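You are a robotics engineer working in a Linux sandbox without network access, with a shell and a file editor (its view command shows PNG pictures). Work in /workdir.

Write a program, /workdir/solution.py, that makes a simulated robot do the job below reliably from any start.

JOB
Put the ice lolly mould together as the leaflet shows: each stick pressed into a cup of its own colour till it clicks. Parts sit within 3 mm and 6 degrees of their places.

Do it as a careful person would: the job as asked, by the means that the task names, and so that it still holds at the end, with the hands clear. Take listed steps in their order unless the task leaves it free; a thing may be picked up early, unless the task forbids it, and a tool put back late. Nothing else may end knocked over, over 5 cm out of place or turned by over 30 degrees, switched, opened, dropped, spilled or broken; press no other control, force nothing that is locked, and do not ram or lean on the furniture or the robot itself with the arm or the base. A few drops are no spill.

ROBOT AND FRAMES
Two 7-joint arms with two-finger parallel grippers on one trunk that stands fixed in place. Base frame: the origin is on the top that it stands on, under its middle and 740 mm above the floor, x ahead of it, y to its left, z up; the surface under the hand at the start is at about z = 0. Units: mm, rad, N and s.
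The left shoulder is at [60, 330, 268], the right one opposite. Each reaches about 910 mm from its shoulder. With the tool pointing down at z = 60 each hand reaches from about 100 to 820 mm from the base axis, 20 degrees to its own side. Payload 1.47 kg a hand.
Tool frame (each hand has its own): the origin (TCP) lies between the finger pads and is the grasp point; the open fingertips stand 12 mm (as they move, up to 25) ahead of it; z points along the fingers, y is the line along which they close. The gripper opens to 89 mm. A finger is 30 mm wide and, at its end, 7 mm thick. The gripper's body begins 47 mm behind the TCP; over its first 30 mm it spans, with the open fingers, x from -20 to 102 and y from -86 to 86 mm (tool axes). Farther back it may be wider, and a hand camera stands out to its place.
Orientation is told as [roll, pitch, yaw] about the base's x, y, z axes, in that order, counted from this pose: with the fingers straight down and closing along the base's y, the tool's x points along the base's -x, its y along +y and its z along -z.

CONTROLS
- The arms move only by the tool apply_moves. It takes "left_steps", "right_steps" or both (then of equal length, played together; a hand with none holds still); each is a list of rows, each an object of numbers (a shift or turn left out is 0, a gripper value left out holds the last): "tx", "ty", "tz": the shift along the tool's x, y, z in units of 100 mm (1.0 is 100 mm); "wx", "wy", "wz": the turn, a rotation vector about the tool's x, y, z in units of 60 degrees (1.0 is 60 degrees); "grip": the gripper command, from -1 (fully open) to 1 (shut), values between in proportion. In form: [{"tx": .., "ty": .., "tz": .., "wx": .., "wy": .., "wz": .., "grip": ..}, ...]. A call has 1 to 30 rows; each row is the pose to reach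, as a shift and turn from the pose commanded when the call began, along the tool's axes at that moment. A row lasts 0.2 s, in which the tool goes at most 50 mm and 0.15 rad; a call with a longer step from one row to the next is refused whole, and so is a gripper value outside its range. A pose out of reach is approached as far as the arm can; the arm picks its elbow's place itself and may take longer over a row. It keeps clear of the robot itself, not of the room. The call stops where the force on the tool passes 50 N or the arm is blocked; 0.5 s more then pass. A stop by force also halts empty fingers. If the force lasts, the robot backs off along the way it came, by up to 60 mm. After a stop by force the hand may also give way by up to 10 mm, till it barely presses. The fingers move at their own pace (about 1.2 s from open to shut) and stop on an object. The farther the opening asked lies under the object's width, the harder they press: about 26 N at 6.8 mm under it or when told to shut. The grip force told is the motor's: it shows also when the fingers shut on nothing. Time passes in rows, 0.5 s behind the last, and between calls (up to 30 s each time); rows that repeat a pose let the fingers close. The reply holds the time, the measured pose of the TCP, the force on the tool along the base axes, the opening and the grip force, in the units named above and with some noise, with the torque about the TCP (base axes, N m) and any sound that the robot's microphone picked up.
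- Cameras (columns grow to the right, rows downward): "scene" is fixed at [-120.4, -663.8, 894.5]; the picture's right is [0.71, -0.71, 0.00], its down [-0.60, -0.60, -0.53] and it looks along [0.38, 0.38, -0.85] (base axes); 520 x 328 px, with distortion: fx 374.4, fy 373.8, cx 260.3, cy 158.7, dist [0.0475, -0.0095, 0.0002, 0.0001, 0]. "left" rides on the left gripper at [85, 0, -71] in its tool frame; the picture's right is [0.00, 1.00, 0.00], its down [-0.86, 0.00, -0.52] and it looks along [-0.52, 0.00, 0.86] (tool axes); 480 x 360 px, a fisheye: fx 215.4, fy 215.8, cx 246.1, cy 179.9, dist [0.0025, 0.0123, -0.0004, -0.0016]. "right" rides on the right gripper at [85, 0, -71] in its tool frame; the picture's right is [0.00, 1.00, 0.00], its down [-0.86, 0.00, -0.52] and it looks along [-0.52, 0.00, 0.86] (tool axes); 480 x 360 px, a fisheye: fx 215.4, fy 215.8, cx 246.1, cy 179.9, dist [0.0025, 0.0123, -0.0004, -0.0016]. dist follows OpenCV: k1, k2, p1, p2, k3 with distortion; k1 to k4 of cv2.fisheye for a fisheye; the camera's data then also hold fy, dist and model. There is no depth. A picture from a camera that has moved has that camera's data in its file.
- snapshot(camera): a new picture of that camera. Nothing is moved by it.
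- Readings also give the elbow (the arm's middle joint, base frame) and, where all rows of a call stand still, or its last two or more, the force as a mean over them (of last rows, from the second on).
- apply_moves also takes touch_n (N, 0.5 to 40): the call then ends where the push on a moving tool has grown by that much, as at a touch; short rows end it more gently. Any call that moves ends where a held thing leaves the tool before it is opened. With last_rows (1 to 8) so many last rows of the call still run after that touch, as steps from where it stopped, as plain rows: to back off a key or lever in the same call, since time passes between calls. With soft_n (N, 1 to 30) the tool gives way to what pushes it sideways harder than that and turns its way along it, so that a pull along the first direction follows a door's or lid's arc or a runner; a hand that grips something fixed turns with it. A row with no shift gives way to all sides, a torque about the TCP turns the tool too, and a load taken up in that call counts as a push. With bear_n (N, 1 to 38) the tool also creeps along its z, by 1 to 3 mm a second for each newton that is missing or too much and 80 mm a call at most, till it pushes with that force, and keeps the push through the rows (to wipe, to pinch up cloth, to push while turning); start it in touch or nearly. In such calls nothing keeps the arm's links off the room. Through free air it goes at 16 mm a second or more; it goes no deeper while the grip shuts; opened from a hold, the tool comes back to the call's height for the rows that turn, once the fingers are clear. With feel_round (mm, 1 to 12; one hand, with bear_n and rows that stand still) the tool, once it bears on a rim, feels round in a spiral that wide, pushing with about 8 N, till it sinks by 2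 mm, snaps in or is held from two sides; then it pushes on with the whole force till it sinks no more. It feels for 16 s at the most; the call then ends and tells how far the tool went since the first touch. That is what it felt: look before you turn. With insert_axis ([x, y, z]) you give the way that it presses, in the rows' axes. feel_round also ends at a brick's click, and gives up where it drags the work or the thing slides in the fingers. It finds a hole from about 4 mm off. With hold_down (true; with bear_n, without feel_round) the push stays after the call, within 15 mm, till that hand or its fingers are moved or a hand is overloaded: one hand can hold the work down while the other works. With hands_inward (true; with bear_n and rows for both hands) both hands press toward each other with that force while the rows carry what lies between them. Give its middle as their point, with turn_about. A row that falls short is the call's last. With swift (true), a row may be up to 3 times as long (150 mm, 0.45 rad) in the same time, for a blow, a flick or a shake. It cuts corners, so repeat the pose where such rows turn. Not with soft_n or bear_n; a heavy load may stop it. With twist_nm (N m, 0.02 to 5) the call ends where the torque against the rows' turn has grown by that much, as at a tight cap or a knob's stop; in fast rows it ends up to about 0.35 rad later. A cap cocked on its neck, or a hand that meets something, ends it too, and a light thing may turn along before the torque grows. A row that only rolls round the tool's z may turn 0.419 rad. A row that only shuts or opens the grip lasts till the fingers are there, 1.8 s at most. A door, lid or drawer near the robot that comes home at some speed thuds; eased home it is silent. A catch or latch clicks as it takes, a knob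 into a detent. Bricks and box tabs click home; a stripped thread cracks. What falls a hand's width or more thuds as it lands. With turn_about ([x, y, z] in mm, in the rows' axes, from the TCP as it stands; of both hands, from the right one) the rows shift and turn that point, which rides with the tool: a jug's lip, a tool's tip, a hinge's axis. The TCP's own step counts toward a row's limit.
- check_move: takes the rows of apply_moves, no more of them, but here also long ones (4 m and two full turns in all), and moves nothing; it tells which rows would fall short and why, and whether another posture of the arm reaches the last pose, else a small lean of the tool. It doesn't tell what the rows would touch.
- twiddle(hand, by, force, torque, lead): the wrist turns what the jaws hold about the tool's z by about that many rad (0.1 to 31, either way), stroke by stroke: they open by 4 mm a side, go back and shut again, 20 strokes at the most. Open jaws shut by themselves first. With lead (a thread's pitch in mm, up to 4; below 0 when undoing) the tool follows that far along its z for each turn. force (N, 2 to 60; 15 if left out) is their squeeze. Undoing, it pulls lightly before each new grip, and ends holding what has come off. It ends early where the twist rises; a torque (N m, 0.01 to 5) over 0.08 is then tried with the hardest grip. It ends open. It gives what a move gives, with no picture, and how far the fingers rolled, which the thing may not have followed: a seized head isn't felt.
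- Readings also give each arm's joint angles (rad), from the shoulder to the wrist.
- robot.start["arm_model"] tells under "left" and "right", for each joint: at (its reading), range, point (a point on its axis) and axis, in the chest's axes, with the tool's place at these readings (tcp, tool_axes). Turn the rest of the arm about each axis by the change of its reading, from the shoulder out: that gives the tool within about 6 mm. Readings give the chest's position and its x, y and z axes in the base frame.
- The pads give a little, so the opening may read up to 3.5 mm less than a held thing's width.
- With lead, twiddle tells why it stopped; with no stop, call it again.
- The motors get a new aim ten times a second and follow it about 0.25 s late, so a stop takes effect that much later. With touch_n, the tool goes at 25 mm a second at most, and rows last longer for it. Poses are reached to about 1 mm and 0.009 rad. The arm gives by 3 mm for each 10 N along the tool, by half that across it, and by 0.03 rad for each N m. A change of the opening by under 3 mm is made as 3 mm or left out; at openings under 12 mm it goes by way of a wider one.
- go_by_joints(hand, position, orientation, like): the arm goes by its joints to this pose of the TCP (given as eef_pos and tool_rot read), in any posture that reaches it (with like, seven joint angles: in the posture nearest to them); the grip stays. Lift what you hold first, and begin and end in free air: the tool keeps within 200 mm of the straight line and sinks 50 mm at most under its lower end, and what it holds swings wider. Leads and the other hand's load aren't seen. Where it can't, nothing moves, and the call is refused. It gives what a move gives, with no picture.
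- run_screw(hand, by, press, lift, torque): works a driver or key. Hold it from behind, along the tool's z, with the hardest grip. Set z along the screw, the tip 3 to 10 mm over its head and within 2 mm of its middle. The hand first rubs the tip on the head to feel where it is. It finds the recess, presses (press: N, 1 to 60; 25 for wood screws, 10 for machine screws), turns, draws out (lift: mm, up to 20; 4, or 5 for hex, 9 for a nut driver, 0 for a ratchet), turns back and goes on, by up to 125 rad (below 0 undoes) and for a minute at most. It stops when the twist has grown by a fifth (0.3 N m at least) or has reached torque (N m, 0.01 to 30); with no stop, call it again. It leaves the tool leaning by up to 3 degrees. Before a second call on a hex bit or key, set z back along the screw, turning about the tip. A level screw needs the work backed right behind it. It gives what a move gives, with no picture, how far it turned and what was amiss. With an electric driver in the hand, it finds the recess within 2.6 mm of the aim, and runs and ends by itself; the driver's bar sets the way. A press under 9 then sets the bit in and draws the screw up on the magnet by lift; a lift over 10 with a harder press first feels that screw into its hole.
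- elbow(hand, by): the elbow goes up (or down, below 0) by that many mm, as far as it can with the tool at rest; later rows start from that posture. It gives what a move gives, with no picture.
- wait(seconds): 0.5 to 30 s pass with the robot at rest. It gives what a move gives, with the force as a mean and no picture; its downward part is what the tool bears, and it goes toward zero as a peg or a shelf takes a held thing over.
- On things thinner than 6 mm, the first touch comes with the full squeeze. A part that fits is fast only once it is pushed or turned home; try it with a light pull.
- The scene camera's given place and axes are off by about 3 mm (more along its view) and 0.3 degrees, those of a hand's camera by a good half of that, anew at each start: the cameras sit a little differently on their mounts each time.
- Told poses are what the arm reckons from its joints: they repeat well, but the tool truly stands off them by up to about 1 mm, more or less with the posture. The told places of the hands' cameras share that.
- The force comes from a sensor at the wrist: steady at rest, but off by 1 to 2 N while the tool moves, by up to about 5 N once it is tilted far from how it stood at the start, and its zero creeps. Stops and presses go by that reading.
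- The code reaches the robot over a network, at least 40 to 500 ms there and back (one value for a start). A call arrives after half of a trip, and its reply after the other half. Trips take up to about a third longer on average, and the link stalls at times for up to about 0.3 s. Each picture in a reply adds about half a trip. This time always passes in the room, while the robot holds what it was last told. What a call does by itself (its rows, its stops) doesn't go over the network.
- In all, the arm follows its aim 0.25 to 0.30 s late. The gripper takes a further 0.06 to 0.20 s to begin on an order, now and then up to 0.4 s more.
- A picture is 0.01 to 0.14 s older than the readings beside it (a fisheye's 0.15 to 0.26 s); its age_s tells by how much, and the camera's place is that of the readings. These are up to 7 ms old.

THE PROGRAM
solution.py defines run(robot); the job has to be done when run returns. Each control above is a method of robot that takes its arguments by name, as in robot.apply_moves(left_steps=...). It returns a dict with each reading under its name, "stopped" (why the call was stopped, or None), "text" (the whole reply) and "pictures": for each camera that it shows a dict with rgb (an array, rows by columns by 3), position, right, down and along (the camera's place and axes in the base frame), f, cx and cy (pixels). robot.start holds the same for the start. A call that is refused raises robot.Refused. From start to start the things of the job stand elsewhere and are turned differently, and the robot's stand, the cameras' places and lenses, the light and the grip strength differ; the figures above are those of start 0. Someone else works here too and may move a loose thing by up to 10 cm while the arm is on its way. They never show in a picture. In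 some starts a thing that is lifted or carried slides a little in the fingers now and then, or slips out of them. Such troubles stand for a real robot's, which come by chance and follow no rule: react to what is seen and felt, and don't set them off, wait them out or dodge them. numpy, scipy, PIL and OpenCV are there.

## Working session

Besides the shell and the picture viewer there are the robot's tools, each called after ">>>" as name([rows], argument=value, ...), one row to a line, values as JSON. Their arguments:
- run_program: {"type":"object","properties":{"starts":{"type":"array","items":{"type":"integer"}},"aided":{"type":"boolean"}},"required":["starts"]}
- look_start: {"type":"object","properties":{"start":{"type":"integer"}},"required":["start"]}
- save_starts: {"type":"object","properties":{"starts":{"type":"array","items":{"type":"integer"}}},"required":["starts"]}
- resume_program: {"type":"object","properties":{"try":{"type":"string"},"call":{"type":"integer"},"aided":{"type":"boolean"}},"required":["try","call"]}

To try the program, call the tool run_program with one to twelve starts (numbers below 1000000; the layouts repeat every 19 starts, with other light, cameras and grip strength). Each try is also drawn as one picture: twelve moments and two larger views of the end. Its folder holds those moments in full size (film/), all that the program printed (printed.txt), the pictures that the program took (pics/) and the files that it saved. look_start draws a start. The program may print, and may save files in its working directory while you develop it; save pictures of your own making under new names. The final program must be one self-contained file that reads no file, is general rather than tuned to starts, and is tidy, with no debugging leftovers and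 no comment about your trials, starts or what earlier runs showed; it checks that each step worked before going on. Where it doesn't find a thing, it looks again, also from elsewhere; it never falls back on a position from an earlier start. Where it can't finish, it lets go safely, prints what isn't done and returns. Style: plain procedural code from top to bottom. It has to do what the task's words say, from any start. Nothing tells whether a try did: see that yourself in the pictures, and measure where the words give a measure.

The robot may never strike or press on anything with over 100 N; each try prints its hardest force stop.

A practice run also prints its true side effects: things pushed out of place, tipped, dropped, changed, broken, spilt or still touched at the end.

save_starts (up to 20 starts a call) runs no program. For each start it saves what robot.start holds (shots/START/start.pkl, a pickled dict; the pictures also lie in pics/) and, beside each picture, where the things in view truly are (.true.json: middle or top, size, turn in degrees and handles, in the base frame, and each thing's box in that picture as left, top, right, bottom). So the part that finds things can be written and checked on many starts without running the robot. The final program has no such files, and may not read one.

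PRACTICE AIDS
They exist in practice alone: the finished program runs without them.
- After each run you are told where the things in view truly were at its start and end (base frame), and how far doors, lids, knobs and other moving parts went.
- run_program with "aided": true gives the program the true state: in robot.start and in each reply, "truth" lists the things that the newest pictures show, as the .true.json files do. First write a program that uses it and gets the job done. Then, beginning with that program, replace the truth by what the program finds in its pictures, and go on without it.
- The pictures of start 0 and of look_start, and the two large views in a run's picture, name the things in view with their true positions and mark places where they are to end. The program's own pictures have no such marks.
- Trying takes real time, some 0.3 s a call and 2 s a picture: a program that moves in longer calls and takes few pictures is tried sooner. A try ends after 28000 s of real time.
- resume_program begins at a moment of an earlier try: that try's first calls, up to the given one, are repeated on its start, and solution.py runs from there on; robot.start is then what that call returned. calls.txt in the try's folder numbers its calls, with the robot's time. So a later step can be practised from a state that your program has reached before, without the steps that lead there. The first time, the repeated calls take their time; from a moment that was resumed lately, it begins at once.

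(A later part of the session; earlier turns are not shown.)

```bash
cd /workdir; cat src/d_job.py
```

```text
# ---------------------------------------------------------------- looking

def snap(job, hand):
    picture = job['robot'].snapshot(camera=hand)['pictures'][hand]
    return make_view(picture, tool(job, hand), gap(job, hand), job['mounts'][hand])


def look_from(job, hand, eye, target=None, yaw=None):
    """A view with the fingers down and the camera at a place, or None where the arm can't get there."""
    wish = tool(job, hand) if yaw is None else turn(Z, yaw) @ DOWN
    goals = np.array([shift(*eye) @ turn(Z, a) @ DOWN @ shift(-85, 0, 71) for a in np.radians(np.arange(0, 360, 15))])
    points, boxes = obstacles(job, np.array(eye)), gripper_boxes(0, FULL_GAP)
    costs = strain(job, hand, goals) + [(0.4 if yaw is None else 3) * angle_between(wish, goal) for goal in goals]
    costs += [np.inf if clearance(goal, boxes, points) < 25 else 0 for goal in goals]
    if target is not None:
        costs += 5 * ramp(goals[:, :3, 0] @ unit(target - eye), -0.03, 0.17)
    for i in np.argsort(costs)[:3]:
        if np.isfinite(costs[i]) and travel(job, hand, goals[i], opening=None if job['held'] else FULL_GAP):
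            return snap(job, hand)
    return None


def hand_for(point):
    return 'left' if point[1] > -40 else 'right'


def look_round(job, hand, eyes, target=None, yaw=None):
    park(job, other(hand))
    views = [look_from(job, hand, eye, target, yaw) for eye in eyes]
    return [view for view in views if view]


def area_round(point, reach):
    return (point[0] - reach, point[0] + reach), (point[1] - reach, point[1] + reach)


def follow_fixture(job, name, views, needed=0.3):
    """Keeps the rack's or the stand's pose up to date. Tells whether the views show it."""
    edges, old = RACK_EDGES if name == 'rack' else STAND_EDGES, job['fixtures'].get(name)
    if old is None:
        pose, support = find_fixture(edges, views, area_round(np.mean([view['eye'] for view in views], 0), 330))
    else:
        riders = [dict(part, pose=inverse(old) @ part['pose']) for part in seated(job) if name == 'rack']
        pose, support = fit_fixture(old, edges, views, (4, 3, 2, 2), riders)
        if support < 0.72:
            found, better = find_fixture(edges, views, area_round(old[:2, 3], 130), np.arctan2(old[1, 0], old[0, 0]), riders)
            if better > support + 0.1:
                pose, support = found, better
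    if support > needed:
        job['fixtures'][name] = pose
    return support > needed


def look_at_rack(job, hand, height):
    """Looks at the rack from over both its ends. Gives the views if they show it."""
    rack = job['fixtures']['rack']
    views = look_round(job, hand, [carry(rack, (side * 60, 0, height)) for side in (1, -1)], rack[:3, 3])
    return views if views and follow_fixture(job, 'rack', views) else []


def check_seats(job, views):
    """Strikes a hole's parts off the list of those done where the views show the hole without their colour."""
    gone = [hole for (_, hole), part in zip(job['done'], seated(job))
            if views and judge_part(part, best_views(views, middle(part), 3) or views, job['fixtures'])['score'] < -300]
    job['done'] = [(kind, hole) for kind, hole in job['done'] if hole not in gone]


def near_views(views, point, reach):
    return [view for view in views if np.linalg.norm((view['eye'] - point)[:2]) < reach]


def calibrate(job, hand):
    """Finds how a hand's camera sits from views of the rack with the hand turned different ways."""
    centre, views = job['fixtures']['rack'][:3, 3], []
    bearing = np.arctan2(*(centre - job['arms'][hand]['shoulder'])[1::-1]) / 2
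    for yaw in bearing + np.array([-1.4, 0, 1.4]):
        views += look_round(job, hand, [centre + (-45 * np.cos(yaw), -45 * np.sin(yaw), 250)], yaw=yaw)
    fits = [fit_fixture(job['fixtures']['rack'], RACK_EDGES, [view], (5, 3, 2))[1] for view in views]
    if len(views) < 2 or min(fits) < 0.3:
        return None
    mount, job['fixtures']['rack'] = fit_mount(job['fixtures']['rack'], views)
    job['mounts'][hand] = job['mounts'][hand] @ mount
    return mount


def survey(job):
    """Looks over the whole work area, from other places in each round, and lists what is there."""
    x, y, z = ((0, 0, 0), (70, 60, 20), (-30, -60, 60), (110, -20, 60))[job['surveys'] % 4]
    job['surveys'] += 1
    eyes = dict(left=((185, 130), (145, -10), (225, -150)), right=((205, -300), (225, -450), (145, -580)))
    views = {hand: look_round(job, hand, [(a + x, b + y, 330 + z) for a, b in eyes[hand]], yaw=0.0) for hand in HANDS}
    every = views['left'] + views['right']
    if not every:
        return
    if 'leaflet' not in job['fixtures']:
        pose, plan, score = read_leaflet(every)
        if score > 0.3:
            job['fixtures']['leaflet'], job['printed'] = pose, plan
    job['clutter'] = find_clutter(every, WORK_AREA)
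    if not follow_fixture(job, 'rack', every):
        return
    for hand in ('right', 'left'):
        mount = None if hand in job['calibrated'] else calibrate(job, hand)
        if mount is not None:
            job['calibrated'].add(hand)
            views[hand] = [remount(view, mount) for view in views[hand]]
    every = views['left'] + views['right']
    follow_fixture(job, 'stand', views['right'] or every)
    if job['plan'] is None and job['printed']:
        rack = job['fixtures']['rack']
        job['fixtures']['rack'] = rack if rack[0, 1] > 0 else rack @ turn(Z, np.pi)
        job['plan'] = job['printed']
    check_seats(job, every)
    job['loose'], job['unsure'] = find_parts(every, job['fixtures'], seated(job), WORK_AREA)
    sort_out(job)


def seat_error(job, part, hole):
    """How far a part is from a seat: sideways, upward, and in angle."""
    off = inverse(seat_pose(job, part['kind'], hole)) @ part['pose']
    angle = min(angle_between(off, flip) for flip in (np.eye(4), turn(Z, np.pi)))
    return np.linalg.norm(carry(off, 55 * Z)[:2]), off[2, 3], angle


def sort_out(job):
    """Counts a loose cup that sits in a place of its colour as done."""
    for hole in range(len(HOLES)):
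        for part in job['loose']:
            if job['plan'] and part['kind'] == 'cup' and part['colour'] == job['plan'][hole] and ('cup', hole) not in job['done']:
                aside, up, angle = seat_error(job, part, hole)
                if aside < 4 and abs(up) < 5 and angle < 0.12:
                    job['done'].append(('cup', hole))
                    job['loose'] = [one for one in job['loose'] if one is not part]


def look_closely(job, hand, point):
    """Looks at a spot from two sides and renews all that is known round it. Gives the views."""
    along = job['fixtures']['stand'][:3, 0] if 'stand' in job['fixtures'] else Y
    along = along if along @ (tool(job, hand)[:3, 3] - point) > 0 else -along
    views = look_round(job, hand, [np.r_[point[:2], 250] + side * 60 * along for side in (1, -1)], point)
    if len(views) < 2:
        toward = unit((job['arms'][hand]['shoulder'] - point) * (1, 1, 0))
        views += look_round(job, hand, [np.r_[point[:2], 290] + side * 70 * toward for side in (1, -1)], point)
    if not views:
        return views
    for name in ('rack', 'stand'):
        if name in job['fixtures'] and near_views(views, job['fixtures'][name][:3, 3], 170):
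            follow_fixture(job, name, views)
    kept = []
    for part in job['loose']:
        distance = np.linalg.norm((middle(part) - point)[:2])
        if distance > 150:
            kept.append(part)
        elif distance > 30:
            again = judge_part(fit_part(part, views, job['fixtures'], (3, 2), (3,) * 6), views, job['fixtures'])
            if again['score'] > -150:
                kept.append(part if again['support'] < part['support'] else again)
    found, unsure = find_parts(views, job['fixtures'], seated(job) + kept, area_round(point, 140))
    job['loose'] = kept + found
    job['unsure'] = [spot for spot in job['unsure'] if np.linalg.norm((spot[1] - point)[:2]) > 50]
    sort_out(job)
    return views


def see_held(job, views, fresh=False):
    """Measures how the part sits in the fingers, and tells whether it is still there.

    But for a fresh grasp, what was known stands unless the views speak clearly against it.
    """
    held = job['held']
    now, grasp = tool(job, held['hand']), held['grasp']
    views = without(views, [part for part in job['loose'] + seated(job) if part['colour'] == held['part']['colour']])
    closing = np.abs(grasp['pose'][:3, 1])
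    stiffness = np.r_[0.3 + 10 * closing, 0.05 + 3 * (1 - closing)] / len(views) ** 3
    pinch = now @ shift(z=15)
    known = judge_part(dict(held['part'], pose=now @ inverse(grasp['pose'])), views, {})
    fits = []
    for slide, swing in ((0, 0), (8, 0), (16, 0), (0, 0.25), (0, -0.25), (8, 0.5), (8, -0.5)):
        pose = shift(z=-slide) @ pinch @ turn(Y, swing) @ inverse(pinch) @ known['pose']
        fits.append(judge_part(fit_part(dict(known, pose=pose), views, {}, (6, 4, 3, 2), stiffness), views, {}))
        if fits[0]['support'] > 0.7:
            break
    best = max(fits, key=lambda fit: fit['edges'] * fit['support'] * (1.4 if fit is fits[0] else 1))
    if best['support'] > 0.5 and best['edges'] > 12:
        if fresh or best['support'] > known['support'] + 0.15:
            held['grasp'] = dict(grasp, pose=inverse(best['pose']) @ now)
    elif gap(job, held['hand']) < 2:
        job['held'] = None
    return job['held'] is not None


# ---------------------------------------------------------------- choosing

def seat_costs(job, kind, hole):
    """For each hand and each grasp, the cost of seating a part so."""
    return {hand: ways_to_seat(job, hand, job['grasps'][kind], kind, hole)[0].min(1) for hand in HANDS}


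def ways_on(job, kind, grasp, taker_costs):
    """The cheapest grasps with which the other hand can take a part over, each with its cost."""
    grasps = job['grasps'][kind]
    costs = taker_costs + [one['cost'] for one in grasps]
    order = np.argsort(costs)[:min(40, np.isfinite(costs).sum())]
    room = fit_together(grasp, [grasps[i] for i in order])
    ways = [(costs[i] + crowding(space - 1), grasps[i]) for i, space in zip(order, room) if space > 2]
    return sorted(ways, key=lambda way: way[0])


def ways_to_pick(job, part, seats, skews):
    """Ways to pick a part up that lead on to its seat, each with its cost."""
    free = free_grasps(job, part, skews)[:90]
    ways = []
    for hand in HANDS if free else ():
        costs = [way['cost'] for way in free] + strain(job, hand, np.array([part['pose'] @ way['aim'] for way in free]))
        for rank, i in enumerate(np.argsort(costs)[:np.isfinite(costs).sum()]):
            onward = seats[hand][free[i]['index']]
            if onward > 6 and rank < 14:
                passes = ways_on(job, part['kind'], free[i]['grasp'], seats[other(hand)])
                onward = min(onward, 6 + passes[0][0] if passes else np.inf, 14 + seats[hand].min())
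            if np.isfinite(onward):
                ways.append(dict(free[i], cost=costs[i] + onward, hand=hand))
    return ways


def best_way(job, parts, seats):
    """The cheapest way to pick one of some parts up, or None."""
    ways = [way for part in parts for way in ways_to_pick(job, part, seats, [0])]
    if min((way['cost'] for way in ways), default=np.inf) > 20:
        ways += [way for part in parts for way in ways_to_pick(job, part, seats, [-0.45, -0.3, -0.15, 0.15, 0.3, 0.45])]
    return min(ways, key=lambda way: way['cost'], default=None)


def ways_to_meet(job, takers):
    """Poses in the air at which the held part can change hands, cheapest first."""
    giver, grasp = job['held']['hand'], job['held']['grasp']
    across = -Y if giver == 'left' else Y
    things = [middle(part) for part in job['loose']] + [job['fixtures']['rack'][:3, 3]]
    ways = []
    for cost, taken in takers:
        a, b = grasp['pose'], taken['pose']
        down, side = unit(a[:3, 2] + b[:3, 2]), unit(a[:3, 2] - b[:3, 2])
        level = np.eye(4)
        level[:3, :3] = np.array([-Z, across, np.cross(-Z, across)]).T @ np.array([down, side, np.cross(down, side)])
        level = level @ shift(*(a[:3, 3] + b[:3, 3]) / -2)
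        for place in ((220, 20, 235), (300, 60, 235), (240, -80, 235)):
            beneath = 2 * ramp(min(np.linalg.norm((thing - place)[:2]) for thing in things), 160, 40)
            for yaw in (-0.6, 0, 0.6):
                for roll in (-0.35, 0, 0.35):
                    ways.append(dict(cost=cost + beneath + 0.3 * abs(yaw) + abs(roll), grasp=taken,
                                     pose=shift(*place) @ turn(Z, yaw) @ turn(X, roll) @ level))
    giving = strain(job, giver, np.array([way['pose'] @ grasp['pose'] for way in ways]))
    taking = strain(job, other(giver), np.array([way['pose'] @ way['grasp']['pose'] for way in ways]))
    ways = [dict(way, cost=way['cost'] + extra) for way, extra in zip(ways, giving + taking) if np.isfinite(extra)]
    ways.sort(key=lambda way: way['cost'])
    return [way for way in ways[:12] if min(room_for(one, way['pose'], 30, obstacles(job, way['pose'][:3, 3]))
                                            for one in (grasp, way['grasp'])) > 20]


# ---------------------------------------------------------------- handling

def close_on(job, hand, goal, grasp, spare):
    """Feels its way to a grasp and shuts the fingers. Backs out and tells so if that fails."""
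    back = goal @ shift(z=-70)
    move(job, hand, [goal @ shift(z=-45)])
    move(job, hand, [goal], step=5, touch_n=5)
    short = (inverse(tool(job, hand)) @ goal)[2, 3]
    if job['reply']['stopped'] and short < 5:
        move(job, hand, [tool(job, hand) @ shift(z=-0.7)])
    if short < 5:
        set_gap(job, hand, 0)
        if grasp['width'] - 7.5 < gap(job, hand) < grasp['width'] + 5:
            return True
        set_gap(job, hand, grasp['width'] + spare)
    move(job, hand, [back], step=20)
    return False


def pick_up(job, way, views):
    """Takes a loose part and lifts it. Gives what came of it."""
    hand, part, grasp = way['hand'], way['part'], way['grasp']
    park(job, other(hand))
    goal = part['pose'] @ way['aim']
    if not travel(job, hand, goal @ shift(z=-75), [goal, shift(z=90) @ goal], grasp['width'] + way['spare']):
        job['shunned'][hand].append((goal, 30))
        return 'out of reach'
    if abs(gap(job, hand) - grasp['width'] - way['spare']) > 3.5:
        set_gap(job, hand, grasp['width'] + way['spare'])
    view = snap(job, hand)
    seen = fit_part(part, views + [view], job['fixtures'], (3, 2, 2))
    check = judge_part(seen, [view], job['fixtures'])
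    if check['support'] < 0.3:
        job['shunned'][hand].append((goal, 1))
        return 'moved'
    if not close_on(job, hand, seen['pose'] @ way['aim'], grasp, way['spare']):
        job['shunned'][hand].append((goal, 2))
        return 'missed'
    job['loose'] = [one for one in job['loose'] if one is not part]
    start = tool(job, hand)
    job['held'] = dict(hand=hand, part=part, grasp=grasp)
    move(job, hand, [shift(z=55) @ start], step=12)
    move(job, hand, [raised(tool(job, hand), start[2, 3] + 90)], step=30)
    return 'held' if see_held(job, [snap(job, hand)], fresh=True) else 'dropped'


def hand_over(job, takers):
    """Passes the held part to the other hand in the air."""
    giver = job['held']['hand']
    taker = other(giver)
    for way in ways_to_meet(job, takers)[:4]:
        grasp = way['grasp']
        park(job, taker)
        given, goal = way['pose'] @ job['held']['grasp']['pose'], way['pose'] @ grasp['pose']
        if not travel(job, giver, given, [given @ shift(z=-90)]):
            job['shunned'][giver].append((given, 3))
            if not see_held(job, [snap(job, giver)]):
                return False
            continue
        if not travel(job, taker, goal @ shift(z=-150), [goal], grasp['width'] + 22):
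            job['shunned'][taker].append((goal, 3))
            continue
        move(job, taker, [goal @ shift(z=-60)], opening=grasp['width'] + 22)
        if not see_held(job, [snap(job, giver), snap(job, taker)], fresh=True):
            move(job, taker, [goal @ shift(z=-150)])
            return False
        held = job['held']
        goal = tool(job, giver) @ inverse(held['grasp']['pose']) @ grasp['pose']
        room = fit_together(held['grasp'], [grasp])[0]
        if room < 0 or not in_reach(job, taker, [goal @ shift(z=-45), goal]) or not close_on(job, taker, goal, grasp, 22):
            move(job, taker, [tool(job, taker) @ shift(z=-90)])
            return False
        set_gap(job, giver, held['grasp']['width'] + 12)
        job['held'] = dict(held, hand=taker, grasp=grasp)
        move(job, giver, [tool(job, giver) @ shift(z=-90)], step=20)
        park(job, giver)
        return see_held(job, [snap(job, taker)])
    park(job, taker)
    return False


def let_go(job):
    hand, grasp = job['held']['hand'], job['held']['grasp']
    set_gap(job, hand, grasp['width'] + 13)
    job['held'] = None
    move(job, hand, [shift(z=45) @ tool(job, hand)], step=15)
    move(job, hand, [shift(z=35) @ tool(job, hand)], opening=FULL_GAP)


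def lower_cup(job, goal):
    """Lowers the held cup into its hole. Tells whether it got there."""
    hand = job['held']['hand']
    if move(job, hand, [shift(z=11) @ goal], step=5, touch_n=6):
        move(job, hand, [shift(z=-5) @ goal], step=3, touch_n=4)
    return tool(job, hand)[2, 3] - goal[2, 3] < 4


def press_stick(job, goal, offsets):
    """Presses the held stick into its cup, trying a little to the sides if it rests on the rim. Tells whether it clicked."""
    hand = job['held']['hand']
    for offset in offsets:
        aim = shift(*offset) @ goal
        if not move(job, hand, [shift(z=27) @ aim], step=5, touch_n=6):
            return False
        move(job, hand, [shift(z=-5) @ aim], step=3, touch_n=18)
        for _ in range(2):
            if 'heard' not in job['reply']:
                inward = (-Z @ aim[:3, :3]).tolist()
                job['reply'] = job['robot'].apply_moves(**{hand + '_steps': [{}] * 6}, bear_n=28, insert_axis=inward)
        if 'heard' in job['reply']:
            return True
        move(job, hand, [raised(tool(job, hand), goal[2, 3] + 27)], step=8)
    return False


def seat_held(job, hole, flip):
    """Carries the held part over its seat, measures both and puts it in. Gives what came of it."""
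    hand, kind = job['held']['hand'], job['held']['part']['kind']
    hover = shift(z=70 if kind == 'cup' else 62)
    park(job, other(hand))
    for searches in ([(0, 0)], [(0, 0)], [(3.5, 0), (-3.5, 0)], [(0, 0), (0, 3), (0, -3), (6, 0), (-6, 0)]):
        goal = seat_pose(job, kind, hole) @ flip @ job['held']['grasp']['pose']
        if np.linalg.norm((hover @ goal - tool(job, hand))[:3, 3]) > 15:
            if not travel(job, hand, hover @ goal, [goal]):
                job['shunned'][hand].append((goal, 30))
                see_held(job, [snap(job, hand)])
                return 'out of reach'
        view = snap(job, hand)
        held = dict(job['held']['part'], pose=tool(job, hand) @ inverse(job['held']['grasp']['pose']))
        if not follow_fixture(job, 'rack', without([view], [held]), 0.42):
            return 'moved' if look_at_rack(job, hand, 350) else 'rack lost'
        if not see_held(job, [view]):
            return 'dropped'
        seat = seat_pose(job, kind, hole)
        goal = seat @ flip @ job['held']['grasp']['pose']
        if np.linalg.norm((hover @ goal - tool(job, hand))[:3, 3]) > 15 or angle_between(goal, tool(job, hand)) > 0.2:
            return 'moved'
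        move(job, hand, [hover @ goal])
        offsets = np.array(searches) @ seat[:3, :2].T
        if lower_cup(job, shift(*offsets[0]) @ goal) if kind == 'cup' else press_stick(job, goal, offsets):
            let_go(job)
            return 'seated'
        move(job, hand, [raised(tool(job, hand), (hover @ goal)[2, 3])], step=15)
    return 'stuck'


def put_down(job):
    """Lays the held part on a free spot of the table."""
    held = job['held']
    hand = held['hand']
    park(job, other(hand))
    spots = [np.array([x, y, 0.0]) for x in range(160, 381, 40) for y in range(-640, 241, 40)]
    free = [min(130, np.linalg.norm((obstacles(job, spot) - spot)[:, :2], axis=1).min(initial=130)) for spot in spots]
    spots = [spots[i] for i in np.argsort([abs(np.linalg.norm(spot - job['arms'][hand]['shoulder']) - 450) / 10 - room
                                           for spot, room in zip(spots, free)])]
    for spot in spots[:4]:
        for yaw in (0, 1.5, -1.5):
            goal = shift(*spot) @ turn(Z, yaw) @ DOWN
            lowest = carry(goal @ inverse(held['grasp']['pose']), SKIN[held['part']['kind']])[:, 2].min()
            goal = shift(z=max(-lowest - 2, tip_reach(0))) @ goal
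            if travel(job, hand, shift(z=70) @ goal, [goal]):
                move(job, hand, [goal], step=5, touch_n=4)
                let_go(job)
                return spot
    return None


def deliver(job, hole):
    """Brings the held part to its seat, by way of the other hand if need be. Tells whether it is in."""
    kind = job['held']['part']['kind']
    for _ in range(8):
        if not job['held']:
            return False
        hand, grasp = job['held']['hand'], job['held']['grasp']
        costs, flips = ways_to_seat(job, hand, [grasp], kind, hole)
        cost, takers = costs.min(), []
        if cost > 8:
            seats = seat_costs(job, kind, hole)
            takers = ways_on(job, kind, grasp, seats[other(hand)])
            if 8 + seats[hand].min() < min([cost - 6] + [way[0] for way in takers]):
                leans = np.array([abs(one['pose'][2, 2]) for one in job['grasps'][kind]])
                takers = [(8 + seats[hand].min() + extra, one) for extra, one
                          in ways_on(job, kind, grasp, np.where(leans < 0.3, leans, np.inf)) if ways_on(job, kind, one, seats[hand])]
        if takers and takers[0][0] + 6 < min(cost, 30):
            hand_over(job, takers[:4])
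            continue
        outcome = seat_held(job, hole, flips[costs.argmin()]) if cost < 30 else 'stuck'
        if outcome == 'seated':
            return True
        if outcome in ('stuck', 'rack lost'):
            break
    if job['held']:
        put_down(job)
    return False


def candidates(job, kind, colour):
    return [part for part in job['loose'] if part['kind'] == kind and part['colour'] == colour]


def fill(job, kind, hole):
    """Fetches a part for a hole and seats it. Gives what came of it."""
    colour = job['plan'][hole]
    for spot in [spot for one, spot in job['unsure'] if one == colour and not candidates(job, kind, colour)][:3]:
        look_closely(job, hand_for(spot), spot)
    if not candidates(job, kind, colour):
        return 'not found'
    seats = seat_costs(job, kind, hole)
    way = best_way(job, candidates(job, kind, colour), seats)
    spot = middle(way['part'] if way else candidates(job, kind, colour)[0])
    views = look_closely(job, way['hand'] if way else hand_for(spot), spot)
    parts = [part for part in candidates(job, kind, colour) if np.linalg.norm((middle(part) - spot)[:2]) < 60]
    if not parts:
        return 'moved'
    for _ in range(5):
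        way = best_way(job, parts, seats)
        outcome = pick_up(job, way, views) if way else 'blocked'
        if outcome != 'out of reach':
            break
    if outcome != 'held':
        return outcome
    if not deliver(job, hole):
        return 'dropped'
    job['done'].append((kind, hole))
    return 'seated'


def new_job(robot):
    """All that the program knows, as it stands before the first look."""
    chest = np.array(robot.start['chest position'])
    arms = {hand: dict(model, chest=chest, shoulder=chest + model['point'][0]) for hand, model in robot.start['arm_model'].items()}
    columns = [(*arm['shoulder'][:2], 70, 340) for arm in arms.values()] + [(*chest[:2], 60, 200)]
    trunk = np.array([(x + radius * np.cos(a), y + radius * np.sin(a), z) for x, y, radius, top in columns
                      for a in np.arange(0, 6.28, 0.1) for z in range(0, top, 7)])
    return dict(robot=robot, reply=robot.start, arms=arms, trunk=trunk, clutter=np.zeros((0, 3)),
                mounts={hand: np.eye(4) for hand in HANDS}, calibrated=set(), shunned={hand: [] for hand in HANDS},
                fixtures={}, printed=None, plan=None, loose=[], unsure=[], done=[], held=None, surveys=0,
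                grasps={kind: list_grasps(kind) for kind in PIECES})


def run(robot):
    job = new_job(robot)
    while job['plan'] is None and job['surveys'] < 4:
        survey(job)
    if job['plan'] is None:
        print('Nothing is done: the rack or the leaflet was not found.')
        return
    tasks = [(kind, hole) for kind in PIECES for hole in range(len(HOLES))]
    setbacks = dict.fromkeys(tasks, 0)
    while not job['held']:
        ready = [(kind, hole) for kind, hole in tasks if (kind, hole) not in job['done'] and setbacks[kind, hole] < 8
                 and (kind == 'cup' or ('cup', hole) in job['done'])]
        if not ready:
            break
        task = min(ready, key=lambda one: (tasks.index(one) // 3, setbacks[one]))
        outcome = fill(job, *task)
        setbacks[task] += 1
        if outcome in ('not found', 'dropped') and not job['held']:
            survey(job)
        if len(job['done']) == len(tasks):
            check_seats(job, look_at_rack(job, 'right', 300))
    for hand in HANDS:
        park(job, hand)
    for kind, hole in tasks:
        if (kind, hole) not in job['done']:
            print(f"Not done: the {COLOURS[job['plan'][hole]]} {kind} for hole {hole + 1}.")
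    if len(job['done']) == len(tasks):
        print('The mould is put together.')
```

```bash
cd /workdir; cat src/b_vision.py
```

```text
# ---------------------------------------------------------------- pictures

def project(view, points):
    """Pixels of points in a fisheye picture."""
    local = (points - view['eye']) @ view['axes']
    side = np.hypot(local[..., 0], local[..., 1]) + 1e-9
    angle = np.arctan2(side, local[..., 2])
    k, square = view['dist'], angle * angle
    scale = angle * (1 + square * (k[0] + square * (k[1] + square * (k[2] + square * k[3])))) / side
    return (local[..., :2] * scale[..., None] * view['focal'] + view['centre']).astype(np.float32)


def sample(view, layer, points):
    """A layer of a view at a two-dimensional array of points."""
    return cv2.remap(view[layer], project(view, points), None, cv2.INTER_LINEAR)


def make_view(picture, tool, gap, mount):
    """Prepares a picture. 'marks' tells how orange, green and purple a pixel is, and whether it shows the table's things."""
    camera = np.eye(4)
    camera[:3] = np.array([picture['right'], picture['down'], picture['along'], picture['position']], float).T
    camera = camera @ mount
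    view = dict(eye=camera[:3, 3], axes=camera[:3, :3], dist=picture['dist'],
                focal=np.array([picture['f'], picture['fy']]), centre=np.array([picture['cx'], picture['cy']]))
    image = cv2.GaussianBlur(picture['rgb'].astype(np.float32), (0, 0), 0.6)
    rows, columns = np.indices(image.shape[:2])
    free = (np.hypot(columns - picture['cx'], rows - picture['cy']) < 1.05 * picture['f']).astype(np.uint8)
    for low, high in gripper_boxes(gap, gap)[:6]:
        for side in (1, -1):
            pixels = project(view, carry(tool, lattice(low - 1, high + 1, 12) * (1, side, 1)))
            cv2.fillConvexPoly(free, cv2.convexHull(pixels).round().astype(np.int32), 0)
    logs = np.log(image + 10)
    red, yellow = logs[..., 0] - logs[..., 1], logs[..., 1] - logs[..., 2]
    warmth = red + 0.5 * yellow
    table = (free > 0) & (yellow > 0.12) & (yellow < 0.65) & (red > 0) & (red < 0.45) & (image[..., 1] > 60)
    table_warmth = np.percentile(warmth[table], 85) if table.sum() > 5000 else 0.45
    table_red = np.median((red - 0.62 * yellow)[table]) if table.sum() > 5000 else 0.0
    shiny = 0.7 * ramp(red - 0.62 * yellow - max(table_red, 0), 0.04, 0.11) * ramp(yellow, 0.04, 0.12)
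    orange = np.maximum(ramp(warmth - table_warmth, 0.12, 0.45) * ramp(red, 0, 0.1) * ramp(yellow, -0.1, 0.05), shiny)
    green = ramp(np.minimum(0.35 * yellow - red, 0.25 - 2 * red), 0.08, 0.4) * ramp(yellow, -0.05, 0.1)
    purple = ramp(np.minimum(red - yellow, 4 * red), 0.08, 0.35) * ramp(-yellow, -0.02, 0.1)
    pale = (free > 0) & (np.abs(red) < 0.15) & (np.abs(yellow) < 0.2) & (image[..., 1] > 110)
    tint = cv2.GaussianBlur(red - yellow, (0, 0), 0.8) - (np.median((red - yellow)[pale]) if pale.sum() > 2000 else -0.02)
    green = np.maximum(green, GLARE * pale * ramp(-tint, 0.03, 0.08) * ramp(-red, -0.02, 0.01))
    purple = np.maximum(purple, GLARE * pale * ramp(tint, 0.035, 0.08) * ramp(-yellow, -0.03, 0.01))
    lit = ramp(image.max(2), 10, 22)
    view['marks'] = np.dstack([orange, green, purple, lit]).astype(np.float32) * free[..., None]
    view['clutter'] = (ramp(-red, 0.1, 0.25) * ramp(-yellow, 0.1, 0.25) * free).astype(np.float32)
    view['image'] = image
    return view


def bare(marks):
    """How surely marks show something that is no part."""
    return marks[..., 3] * (1 - ramp(marks[..., :3].max(-1), 0.3, 0.9))


def in_sight(view, points, fixtures):
    """Which points are not hidden behind the rack, the stand or the leaflet."""
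    seen = np.ones(points.shape[:-1], bool)
    for name, pose in fixtures.items():
        back = inverse(pose)
        eye = carry(back, view['eye'])
        rays = carry(back, points) - eye + 1e-9
        for low, high in BOXES[name][:2]:
            a, b = (low - eye) / rays, (high - eye) / rays
            enter, leave = np.minimum(a, b).max(-1), np.maximum(a, b).min(-1)
            seen &= ~((enter < leave) & (enter > 0) & (enter < (np.inf if name == 'leaflet' else 1)))
    return seen


def evidence(view, colour, points, fixtures):
    """Above 0 where the colour shows, below 0 where the background does, and 0 where the view can't tell."""
    marks = sample(view, 'marks', points)
    own = marks[..., colour]
    other = ramp(marks[..., :3].sum(-1) - own, 0.2, 0.9)
    return (1.8 * own - 0.8) * marks[..., 3] * (1 - other) * in_sight(view, points, fixtures)


def facing(view, centre):
    """Axes of the plane through a point that faces the camera."""
    ahead = unit(centre - view['eye'])
    right = unit(np.cross(view['axes'][:, 1], ahead))
    return np.array([right, np.cross(ahead, right), ahead])


def flatten(view, centre, axes, points):
    local = (points - view['eye']) @ axes.T
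    return (local[..., :2] / local[..., 2:] * np.linalg.norm(centre - view['eye'])).astype(np.float32)


def silhouette(flat_pieces, size, step):
    mask = np.zeros((size, size), np.uint8)
    for flat in flat_pieces:
        corners = (cv2.convexHull(flat) / step + (size - 1) / 2) * 16
        cv2.fillConvexPoly(mask, corners.round().astype(np.int32), 1, cv2.LINE_8, 4)
    return mask


def window(view, centre, size, step):
    axes = facing(view, centre)
    line = (np.arange(size) - (size - 1) / 2) * step
    return axes, centre + line[None, :, None] * axes[0] + line[:, None, None] * axes[1]


def part_outline(view, part):
    """Points on a part's outline as a view sees it, and the way out at each."""
    centre, pieces = middle(part), carry(part['pose'], PIECES[part['kind']])
    axes = facing(view, centre)
    flat = flatten(view, centre, axes, pieces)
    starts, ends = [], []
    for corners, pixels in zip(pieces, flat):
        ring = corners[cv2.convexHull(pixels, returnPoints=False)[:, 0]]
        starts.append(ring)
        ends.append(np.roll(ring, -1, 0))
    starts, spans = np.vstack(starts), np.vstack(ends) - np.vstack(starts)
    across = np.cross(spans, unit(starts - view['eye']))
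    lengths = np.linalg.norm(across, axis=1)
    run = np.cumsum(lengths)
    places = np.arange(1.0, run[-1], 2.0)
    edge = np.searchsorted(run, places)
    points = starts[edge] + spans[edge] * (1 - (run[edge] - places) / lengths[edge])[:, None]
    normals = unit(across[edge])
    beside = (flatten(view, centre, axes, points + 1.3 * normals) * 2 + 159.5).round().astype(int).clip(0, 319)
    outer = silhouette(flat, 320, 0.5)[beside[:, 1], beside[:, 0]] == 0
    return points[outer], normals[outer]


def fixture_outline(view, pose, edges):
    """Those edges of a level top that hide what lies behind them, and the way out at each."""
    points, out = carry(pose, edges[:, :3]), edges[:, 3:] @ pose[:3, :3].T
    rays = unit(points - view['eye'])
    clean = np.sum(out * rays, 1) > -0.12
    return points[clean], unit(np.cross(np.cross(Z, out), rays) * -1)[clean]


def find_edges(view, points, normals, reach, colour=None):
    """How far along each normal the picture has an edge, of a colour or of any kind, and how far that can be trusted."""
    step = max(np.linalg.norm(points.mean(0) - view['eye']) / view['focal'][0] / 2, reach / 14)
    offsets = np.arange(-int(reach / step) - 5, int(reach / step) + 6) * step
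    probes = points[:, None] + offsets[:, None] * normals[:, None]
    image, marks = sample(view, 'image', probes), sample(view, 'marks', probes)
    inner, outer = marks[:, :-8], marks[:, 8:]
    offsets, rows = offsets[4:-4], np.arange(len(points))
    if colour is None:
        slope = np.linalg.norm(image[:, 5:-3] - image[:, 3:-5], axis=2)
        trust = bare(inner) * bare(outer) * slope / (slope + 15)
    else:
        own = marks[..., colour]
        trust = (own[:, 1:-7] + own[:, 2:-6] + own[:, 3:-5] - own[:, 5:-3] - own[:, 6:-2] - own[:, 7:-1]) / 3
    trust *= outer[..., 3]
    best = (trust * np.exp(-0.5 * (offsets / reach) ** 2))[:, 1:-1].argmax(1) + 1
    trust = trust[rows, best]
    if colour is not None:
        hues = image - image.mean(2, keepdims=True)
        slope = np.sum((hues[:, 5:-3] - hues[:, 3:-5]) * unit(hues[rows, best + 7] - hues[rows, best + 1])[:, None], 2)
    for _ in range(2):
        best = (best + np.argmax([slope[rows, best + d] for d in (-1, 0, 1)], 0) - 1).clip(1, len(offsets) - 2)
    before, peak, after = (slope[rows, best + d] for d in (-1, 0, 1))
    fine = np.clip(0.5 * (after - before) / np.maximum(2 * peak - before - after, 1e-3), -0.6, 0.6)
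    return offsets[best] + fine * step, ramp(trust, 0.15, 0.45)


def fit_part(part, views, fixtures, reaches, stiffness=(0, 0, 0, 0, 0, 0)):
    """Draws a part's outline onto the edges in the views. Stiffness holds it to its first pose, along and about its own axes."""
    part = dict(part)
    first, half = part['pose'], shift(z=HEIGHT[part['kind']] / 2)
    hold = np.array(stiffness) * (1, 1, 1, 900, 900, 900)
    for reach in reaches:
        frame = part['pose'] @ half
        gone = inverse(frame) @ first @ half
        matrix = np.diag(hold + (0.3, 0.3, 0.3, 150, 150, 150))
        pull = hold * np.r_[gone[:3, 3], Rotation.from_matrix(gone[:3, :3]).as_rotvec()]
        for view in views:
            points, normals = part_outline(view, part)
            offsets, trust = find_edges(view, points, normals, reach, part['colour'])
            weights = trust * in_sight(view, points, fixtures) / (1 + (offsets / (0.35 * reach)) ** 2)
            weights *= min(1.0, (200 / np.linalg.norm(frame[:3, 3] - view['eye'])) ** 2)
            rows = np.c_[normals @ frame[:3, :3], np.cross(points - frame[:3, 3], normals) @ frame[:3, :3]]
            matrix += (rows.T * weights) @ rows
            pull += rows.T @ (weights * offsets)
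        change = np.linalg.solve(matrix, pull)
        part['pose'] = frame @ shift(*change[:3]) @ turn(change[3:]) @ inverse(half)
    return part


def judge_part(part, views, fixtures):
    """Notes how much of its colour a part explains (score) and what share of its outline lies on edges (support)."""
    score, found, wanted = 0.0, 0.0, 1e-6
    for view in views:
        centre = middle(part)
        axes, points = window(view, centre, 76, 1.5)
        mask = silhouette(flatten(view, centre, axes, carry(part['pose'], PIECES[part['kind']])), 76, 1.5) > 0
        score += 2.25 * evidence(view, part['colour'], points[mask][None], fixtures).sum()
        points, normals = part_outline(view, part)
        offsets, trust = find_edges(view, points, normals, 2.5, part['colour'])
        told = np.abs(evidence(view, part['colour'], (points - normals)[None], fixtures)[0]) > 0.1
        found += np.sum(told * trust * np.exp(-0.5 * (offsets / 1.2) ** 2))
        wanted += told.sum()
    return dict(part, score=score / len(views), support=found / wanted, edges=found / len(views))


def best_views(views, point, count):
    """The nearest views that show a point."""
    showing = [view for view in views if sample(view, 'marks', point + lattice((-12,) * 3, (12,) * 3, 24)[None])[..., 3].mean() > 0.3]
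    return sorted(showing, key=lambda view: np.linalg.norm(view['eye'] - point))[:count]


def match_part(kinds, colour, spot, views, fixtures):
    """The part that best explains the colour near a spot of the table, out of all the ways that it can rest."""
    on_rack = 'rack' in fixtures and (np.abs(carry(inverse(fixtures['rack']), spot)[:2]) < (100, 62)).all()
    ground = 52.0 if on_rack else 0.0
    centre = np.r_[spot[:2], ground + 35]
    views = best_views(views, centre, 4)
    if not views:
        return None
    line = np.arange(-30, 31, 2.0)
    moves = np.stack(np.meshgrid(line, line, [0.0]), -1).reshape(-1, 3)
    crops = []
    for view in views:
        axes, points = window(view, centre, 104, 2.0)
        cells = (flatten(view, centre, axes, centre + moves) / 2 + 20).round().astype(int).clip(0, 40)
        crops.append((view, axes, evidence(view, colour, points, fixtures).astype(np.float32), cells))
    guesses = []
    for kind in kinds:
        for axis, tilt, height in RESTS[kind]:
            rest = turn(axis, np.radians(tilt)) @ shift(z=-HEIGHT[kind] / 2)
            ring = []
            for yaw in np.radians(np.arange(0, 360 if tilt else 180, 15)):
                pose = shift(*centre[:2], height + (ground if tilt else ground / 3)) @ turn(Z, yaw) @ rest
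                pieces, total = carry(pose, PIECES[kind]), 0
                for view, axes, crop, cells in crops:
                    mask = silhouette(flatten(view, centre, axes, pieces), 64, 2.0).astype(np.float32)
                    total = total + cv2.matchTemplate(crop, mask, cv2.TM_CCORR)[cells[:, 1], cells[:, 0]]
                ring.append((total.max(), dict(kind=kind, colour=colour, pose=shift(*moves[total.argmax()]) @ pose)))
            guesses += [g for i, g in enumerate(ring) if g[0] >= max(ring[i - 1][0], ring[(i + 1) % len(ring)][0])]
    guesses.sort(key=lambda guess: -guess[0])
    fits = [judge_part(fit_part(part, views, fixtures, (7, 5, 4, 3, 3), (0, 0, 0, 0.3, 0.3, 0.3)), views, fixtures)
            for total, part in guesses[:7] if total > 0.6 * guesses[0][0]]
    fits = [part for part in fits if -9 < carry(part['pose'], PIECES[part['kind']])[..., 2].min() < ground + 40
            and is_possible(part, fixtures)]
    if not fits:
        return None
    best = max(fits, key=lambda part: part['score'] * (0.5 + part['support']))
    return judge_part(fit_part(best, views, fixtures, (3, 2, 2)), views, fixtures)


def is_possible(part, fixtures):
    """Whether a part could be where it seems to be, and not in the stand's rails."""
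    if 'stand' not in fixtures:
        return True
    body = SKIN[part['kind']][(SKIN[part['kind']][:, 2] > 48) | (part['kind'] == 'cup')]
    local = np.abs(carry(inverse(fixtures['stand']) @ part['pose'], body) - (0, 0, 25))
    return np.mean((local[:, 0] < 96) & (np.abs(local[:, 1] - 40) < 7) & (local[:, 2] < 26)) < 0.04


def is_sound(part):
    return part is not None and part['support'] > 0.45 and part['score'] > 200


def without(views, parts):
    """The views with parts that are known blanked out."""
    views = [dict(view, marks=view['marks'].copy()) for view in views]
    for view in views:
        for part in parts:
            if (middle(part) - view['eye']) @ view['axes'][:, 2] > 30:
                for pixels in project(view, carry(part['pose'], PIECES[part['kind']])):
                    ring = cv2.convexHull(pixels).round().astype(np.int32)
                    cv2.fillConvexPoly(view['marks'], ring, (0, 0, 0, 0))
                    cv2.polylines(view['marks'], [ring], True, (0, 0, 0, 0), 2)
    return views


def find_parts(views, fixtures, known, area):
    """All parts that the views show within an area, but for the known ones, and the coloured spots left unexplained."""
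    views = without(views, known)
    (x0, x1), (y0, y1) = area
    grid = np.stack(np.meshgrid(np.arange(x0, x1, 5.0), np.arange(y0, y1, 5.0), (12, 24, 38, 52, 66, 80)), -1)
    points = grid.reshape(len(grid), -1, 3)
    looks = []
    for view in views:
        rays = points - view['eye']
        steep = np.hypot(rays[..., 0], rays[..., 1]) < -1.3 * rays[..., 2]
        looks.append((project(view, points), steep & in_sight(view, points, fixtures)))
    parts, unsure, tried = [], [], np.zeros(grid.shape[:2] + (3,), bool)
    for _ in range(30):
        votes, voters = 0, 0.7
        for view, (pixels, usable) in zip(views, looks):
            marks = cv2.remap(view['marks'], pixels, None, cv2.INTER_LINEAR) * usable[..., None]
            votes = votes + marks[..., :3]
            voters = voters + marks[..., 3:] - 0.8 * (marks[..., :3].sum(-1, keepdims=True) - marks[..., :3]) * marks[..., 3:]
        solid = ramp(votes / np.maximum(voters, 0.7), 0.45, 0.7).reshape(grid.shape)
        heat = cv2.GaussianBlur(solid.sum(2).astype(np.float32), (0, 0), 2.0) * ~tried
        row, column, colour = np.unravel_index(heat.argmax(), heat.shape)
        if heat.max() < 0.15:
            break
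        spot = grid[row, column, 0]
        part = match_part(PIECES, int(colour), spot, views, fixtures)
        if is_sound(part):
            parts.append(part)
            views = without(views, [part])
        else:
            unsure.append((colour, spot))
            tried[..., colour] |= np.linalg.norm(grid[:, :, 0] - spot, axis=-1) < 30
    return parts, unsure


def fit_fixture(pose, edges, views, reaches, riders=()):
    """Draws a level top's edges, and the parts that ride in it, onto the edges in the views.

    Gives its pose and the share of the edges that was found, with most weight on the worse of its two directions.
    """
    for reach in reaches:
        matrix, pull, found, wanted = np.diag([0.1, 0.1, 100.0]), np.zeros(3), np.zeros(2), np.full(2, 4.0)
        for view in views:
            outlines = [(*fixture_outline(view, pose, edges), None)]
            for part in riders:
                points, normals = part_outline(view, dict(part, pose=pose @ part['pose']))
                shown = (points[:, 2] > edges[0, 2] - 0.5) & (np.arange(len(points)) % 2 == 0)
                outlines.append((points[shown], normals[shown], part['colour']))
            for points, normals, colour in outlines:
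                offsets, trust = find_edges(view, points, normals, reach, colour)
                weights = trust / (1 + (offsets / (0.3 * reach)) ** 2) * (200 / np.linalg.norm(points - view['eye'], axis=1)) ** 2
                rows = np.c_[normals[:, :2], np.cross(points - pose[:3, 3], normals)[:, 2]]
                matrix += (rows.T * weights) @ rows
                pull += rows.T @ (weights * offsets)
                inner, outer = sample(view, 'marks', np.array([points - 2 * normals, points + 2 * normals]))
                if colour is None:
                    told = bare(inner) * bare(outer)
                else:
                    told = np.maximum(bare(inner), inner[:, colour]) * outer[:, 3] * (1 - outer[:, colour])
                ways = unit(normals @ pose[:3, :2]) ** 2
                found += (told * trust * np.exp(-0.5 * offsets ** 2)) @ ways
                wanted += told @ ways
        change = np.linalg.solve(matrix, pull)
        pose = shift(*change[:2]) @ pose @ turn(Z, change[2])
    return pose, (found.sum() / wanted.sum() + (found / wanted).min()) / 2


def fit_mount(pose, views):
    """How a camera truly sits on its hand, from views of the rack. Gives the correction and the rack's pose."""
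    mount = np.zeros(6)
    doubt = np.array([2, 2, 2, 0.004, 0.004, 0.004, 100, 100, 1])
    for reach in (4, 3, 3, 2, 2, 2):
        matrix, pull = np.diag(9 / doubt ** 2), np.r_[-9 * mount / doubt[:6] ** 2, 0, 0, 0]
        for view in views:
            view = remount(view, shift(*mount[:3]) @ turn(mount[3:]))
            points, normals = fixture_outline(view, pose, RACK_EDGES)
            offsets, trust = find_edges(view, points, normals, reach)
            rays = points - view['eye']
            weights = trust / (1 + (offsets / (0.3 * reach)) ** 2) * (200 / np.linalg.norm(rays, axis=1)) ** 2
            rows = np.c_[-normals @ view['axes'], -np.cross(rays, normals) @ view['axes'],
                         normals[:, :2], np.cross(points - pose[:3, 3], normals)[:, 2]]
            matrix += (rows.T * weights) @ rows
            pull += rows.T @ (weights * offsets)
        change = np.linalg.solve(matrix, pull)
        mount += change[:6]
        pose = shift(*change[6:8]) @ pose @ turn(Z, change[8])
    return shift(*mount[:3]) @ turn(mount[3:]), pose


def remount(view, mount):
    return dict(view, eye=view['eye'] + view['axes'] @ mount[:3, 3], axes=view['axes'] @ mount[:3, :3])


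def edge_field(views, grid):
    """The edges that the views agree on in a level grid, as vectors of twice their direction."""
    field, voters = 0, 0.6
    for view in views:
        image, marks = sample(view, 'image', grid), sample(view, 'marks', grid)
        slopes = cv2.Sobel(image, -1, 1, 0) + 1j * cv2.Sobel(image, -1, 0, 1)
        square = np.sum(slopes ** 2, 2)
        near = np.linalg.norm(grid - view['eye'], axis=-1) < 1.7 * (view['eye'][2] - grid[..., 2])
        usable = near * cv2.erode(bare(marks), np.ones((3, 3)))
        field = field + usable * square / (np.abs(square) + 80 ** 2)
        voters = voters + usable
    field = field / voters
    return cv2.GaussianBlur(np.dstack([field.real, field.imag]).astype(np.float32), (0, 0), 1.0)


def find_fixture(edges, views, area, heading=0.0, riders=()):
    """Searches an area for the rack or the stand, turned up to a quarter either way from a heading."""
    (x0, x1), (y0, y1) = area
    yaws, scores = heading + np.radians(np.arange(-90, 90, 3)), 0
    for height in np.unique(edges[:, 2]):
        grid = np.stack(np.meshgrid(np.arange(x0 - 140, x1 + 141, 2.0), np.arange(y0 - 140, y1 + 141, 2.0), height), -1)[:, :, 0]
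        field, level, matches = edge_field(views, grid), edges[edges[:, 2] == height], []
        for yaw in yaws:
            cells = (carry(turn(Z, yaw), level[:, :3]) / 2 + 70).round().astype(int)
            double = 2 * (yaw + np.arctan2(level[:, 4], level[:, 3]))
            template = np.zeros((141, 141, 2), np.float32)
            template[cells[:, 1], cells[:, 0]] = np.c_[np.cos(double), np.sin(double)]
            matches.append(cv2.matchTemplate(field, template, cv2.TM_CCORR))
        scores = scores + np.array(matches)
    fits = []
    for _ in range(10):
        i, row, column = np.unravel_index(scores.argmax(), scores.shape)
        scores[np.arange(i - 2, i + 3) % len(yaws), max(row - 3, 0):row + 4, max(column - 3, 0):column + 4] = -np.inf
        pose = shift(x0 + 2 * column, y0 + 2 * row) @ turn(Z, yaws[i])
        fits.append(fit_fixture(pose, edges, best_views(views, carry(pose, edges[0, 2] * Z), 3) or views, (5, 3, 2), riders))
    return max(fits, key=lambda fit: fit[1])


def find_clutter(views, area):
    """Points round things that are none of the job's, as far as their bluish colour tells them from the table."""
    (x0, x1), (y0, y1) = area
    grid = np.stack(np.meshgrid(np.arange(x0, x1, 10.0), np.arange(y0, y1, 10.0), [20.0]), -1)[:, :, 0]
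    share = sum(sample(view, 'clutter', grid) for view in views) / (0.5 + sum(sample(view, 'marks', grid)[..., 3] for view in views))
    ground = grid[cv2.morphologyEx(share, cv2.MORPH_OPEN, np.ones((4, 4))) > 0.4]
    return np.vstack([ground + Z * height for height in (0, 30, 60, 85)])


def read_leaflet(views):
    """Finds the leaflet by its plan from above. Gives its pose, the plan's colours (back row first, left to right) and a score."""
    patches = np.array([(126 + 43 * i, 64.5 + 22.5 * j, 0) for j in (1, -1) for i in (-1, 0, 1)])
    inside = (patches[:, None] + [(x, y, 0) for x in (-11, 11) for y in (-6, 6)]).reshape(-1, 3)
    between = np.array([(126 + 21.5 * i, 64.5 + 22.5 * j, 0) for i in range(-3, 4) for j in range(-2, 3) if i % 2 or j % 2 == 0])
    places = np.stack(np.meshgrid(np.arange(330, 620, 4.0), np.arange(-380, 120, 4.0), [0.0]), -1)[:, :, 0]
    best = (-1.0, None, None)
    for yaw in np.radians(np.arange(-115, -64, 5)):
        lean = turn(Z, yaw) @ turn(X, np.radians(60))
        points = places.reshape(-1, 1, 3).astype(np.float32) + carry(lean, np.vstack([inside, between]))
        marks = sum(sample(view, 'marks', points) for view in views)
        shares = marks[..., :3] / (marks[..., 3:] + 0.5)
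        colours = shares[:, :len(inside)].reshape(-1, 6, 4, 3).mean(2)
        scores = (colours.max(2).mean(1) + colours.max(2).min(1)) / 2 - 2 * shares[:, len(inside):].sum(2).mean(1)
        i = scores.argmax()
        if scores[i] > best[0]:
            best = (scores[i], shift(*places.reshape(-1, 3)[i]) @ lean, colours[i].argmax(1).tolist())
    return best[1], best[2], best[0]
```

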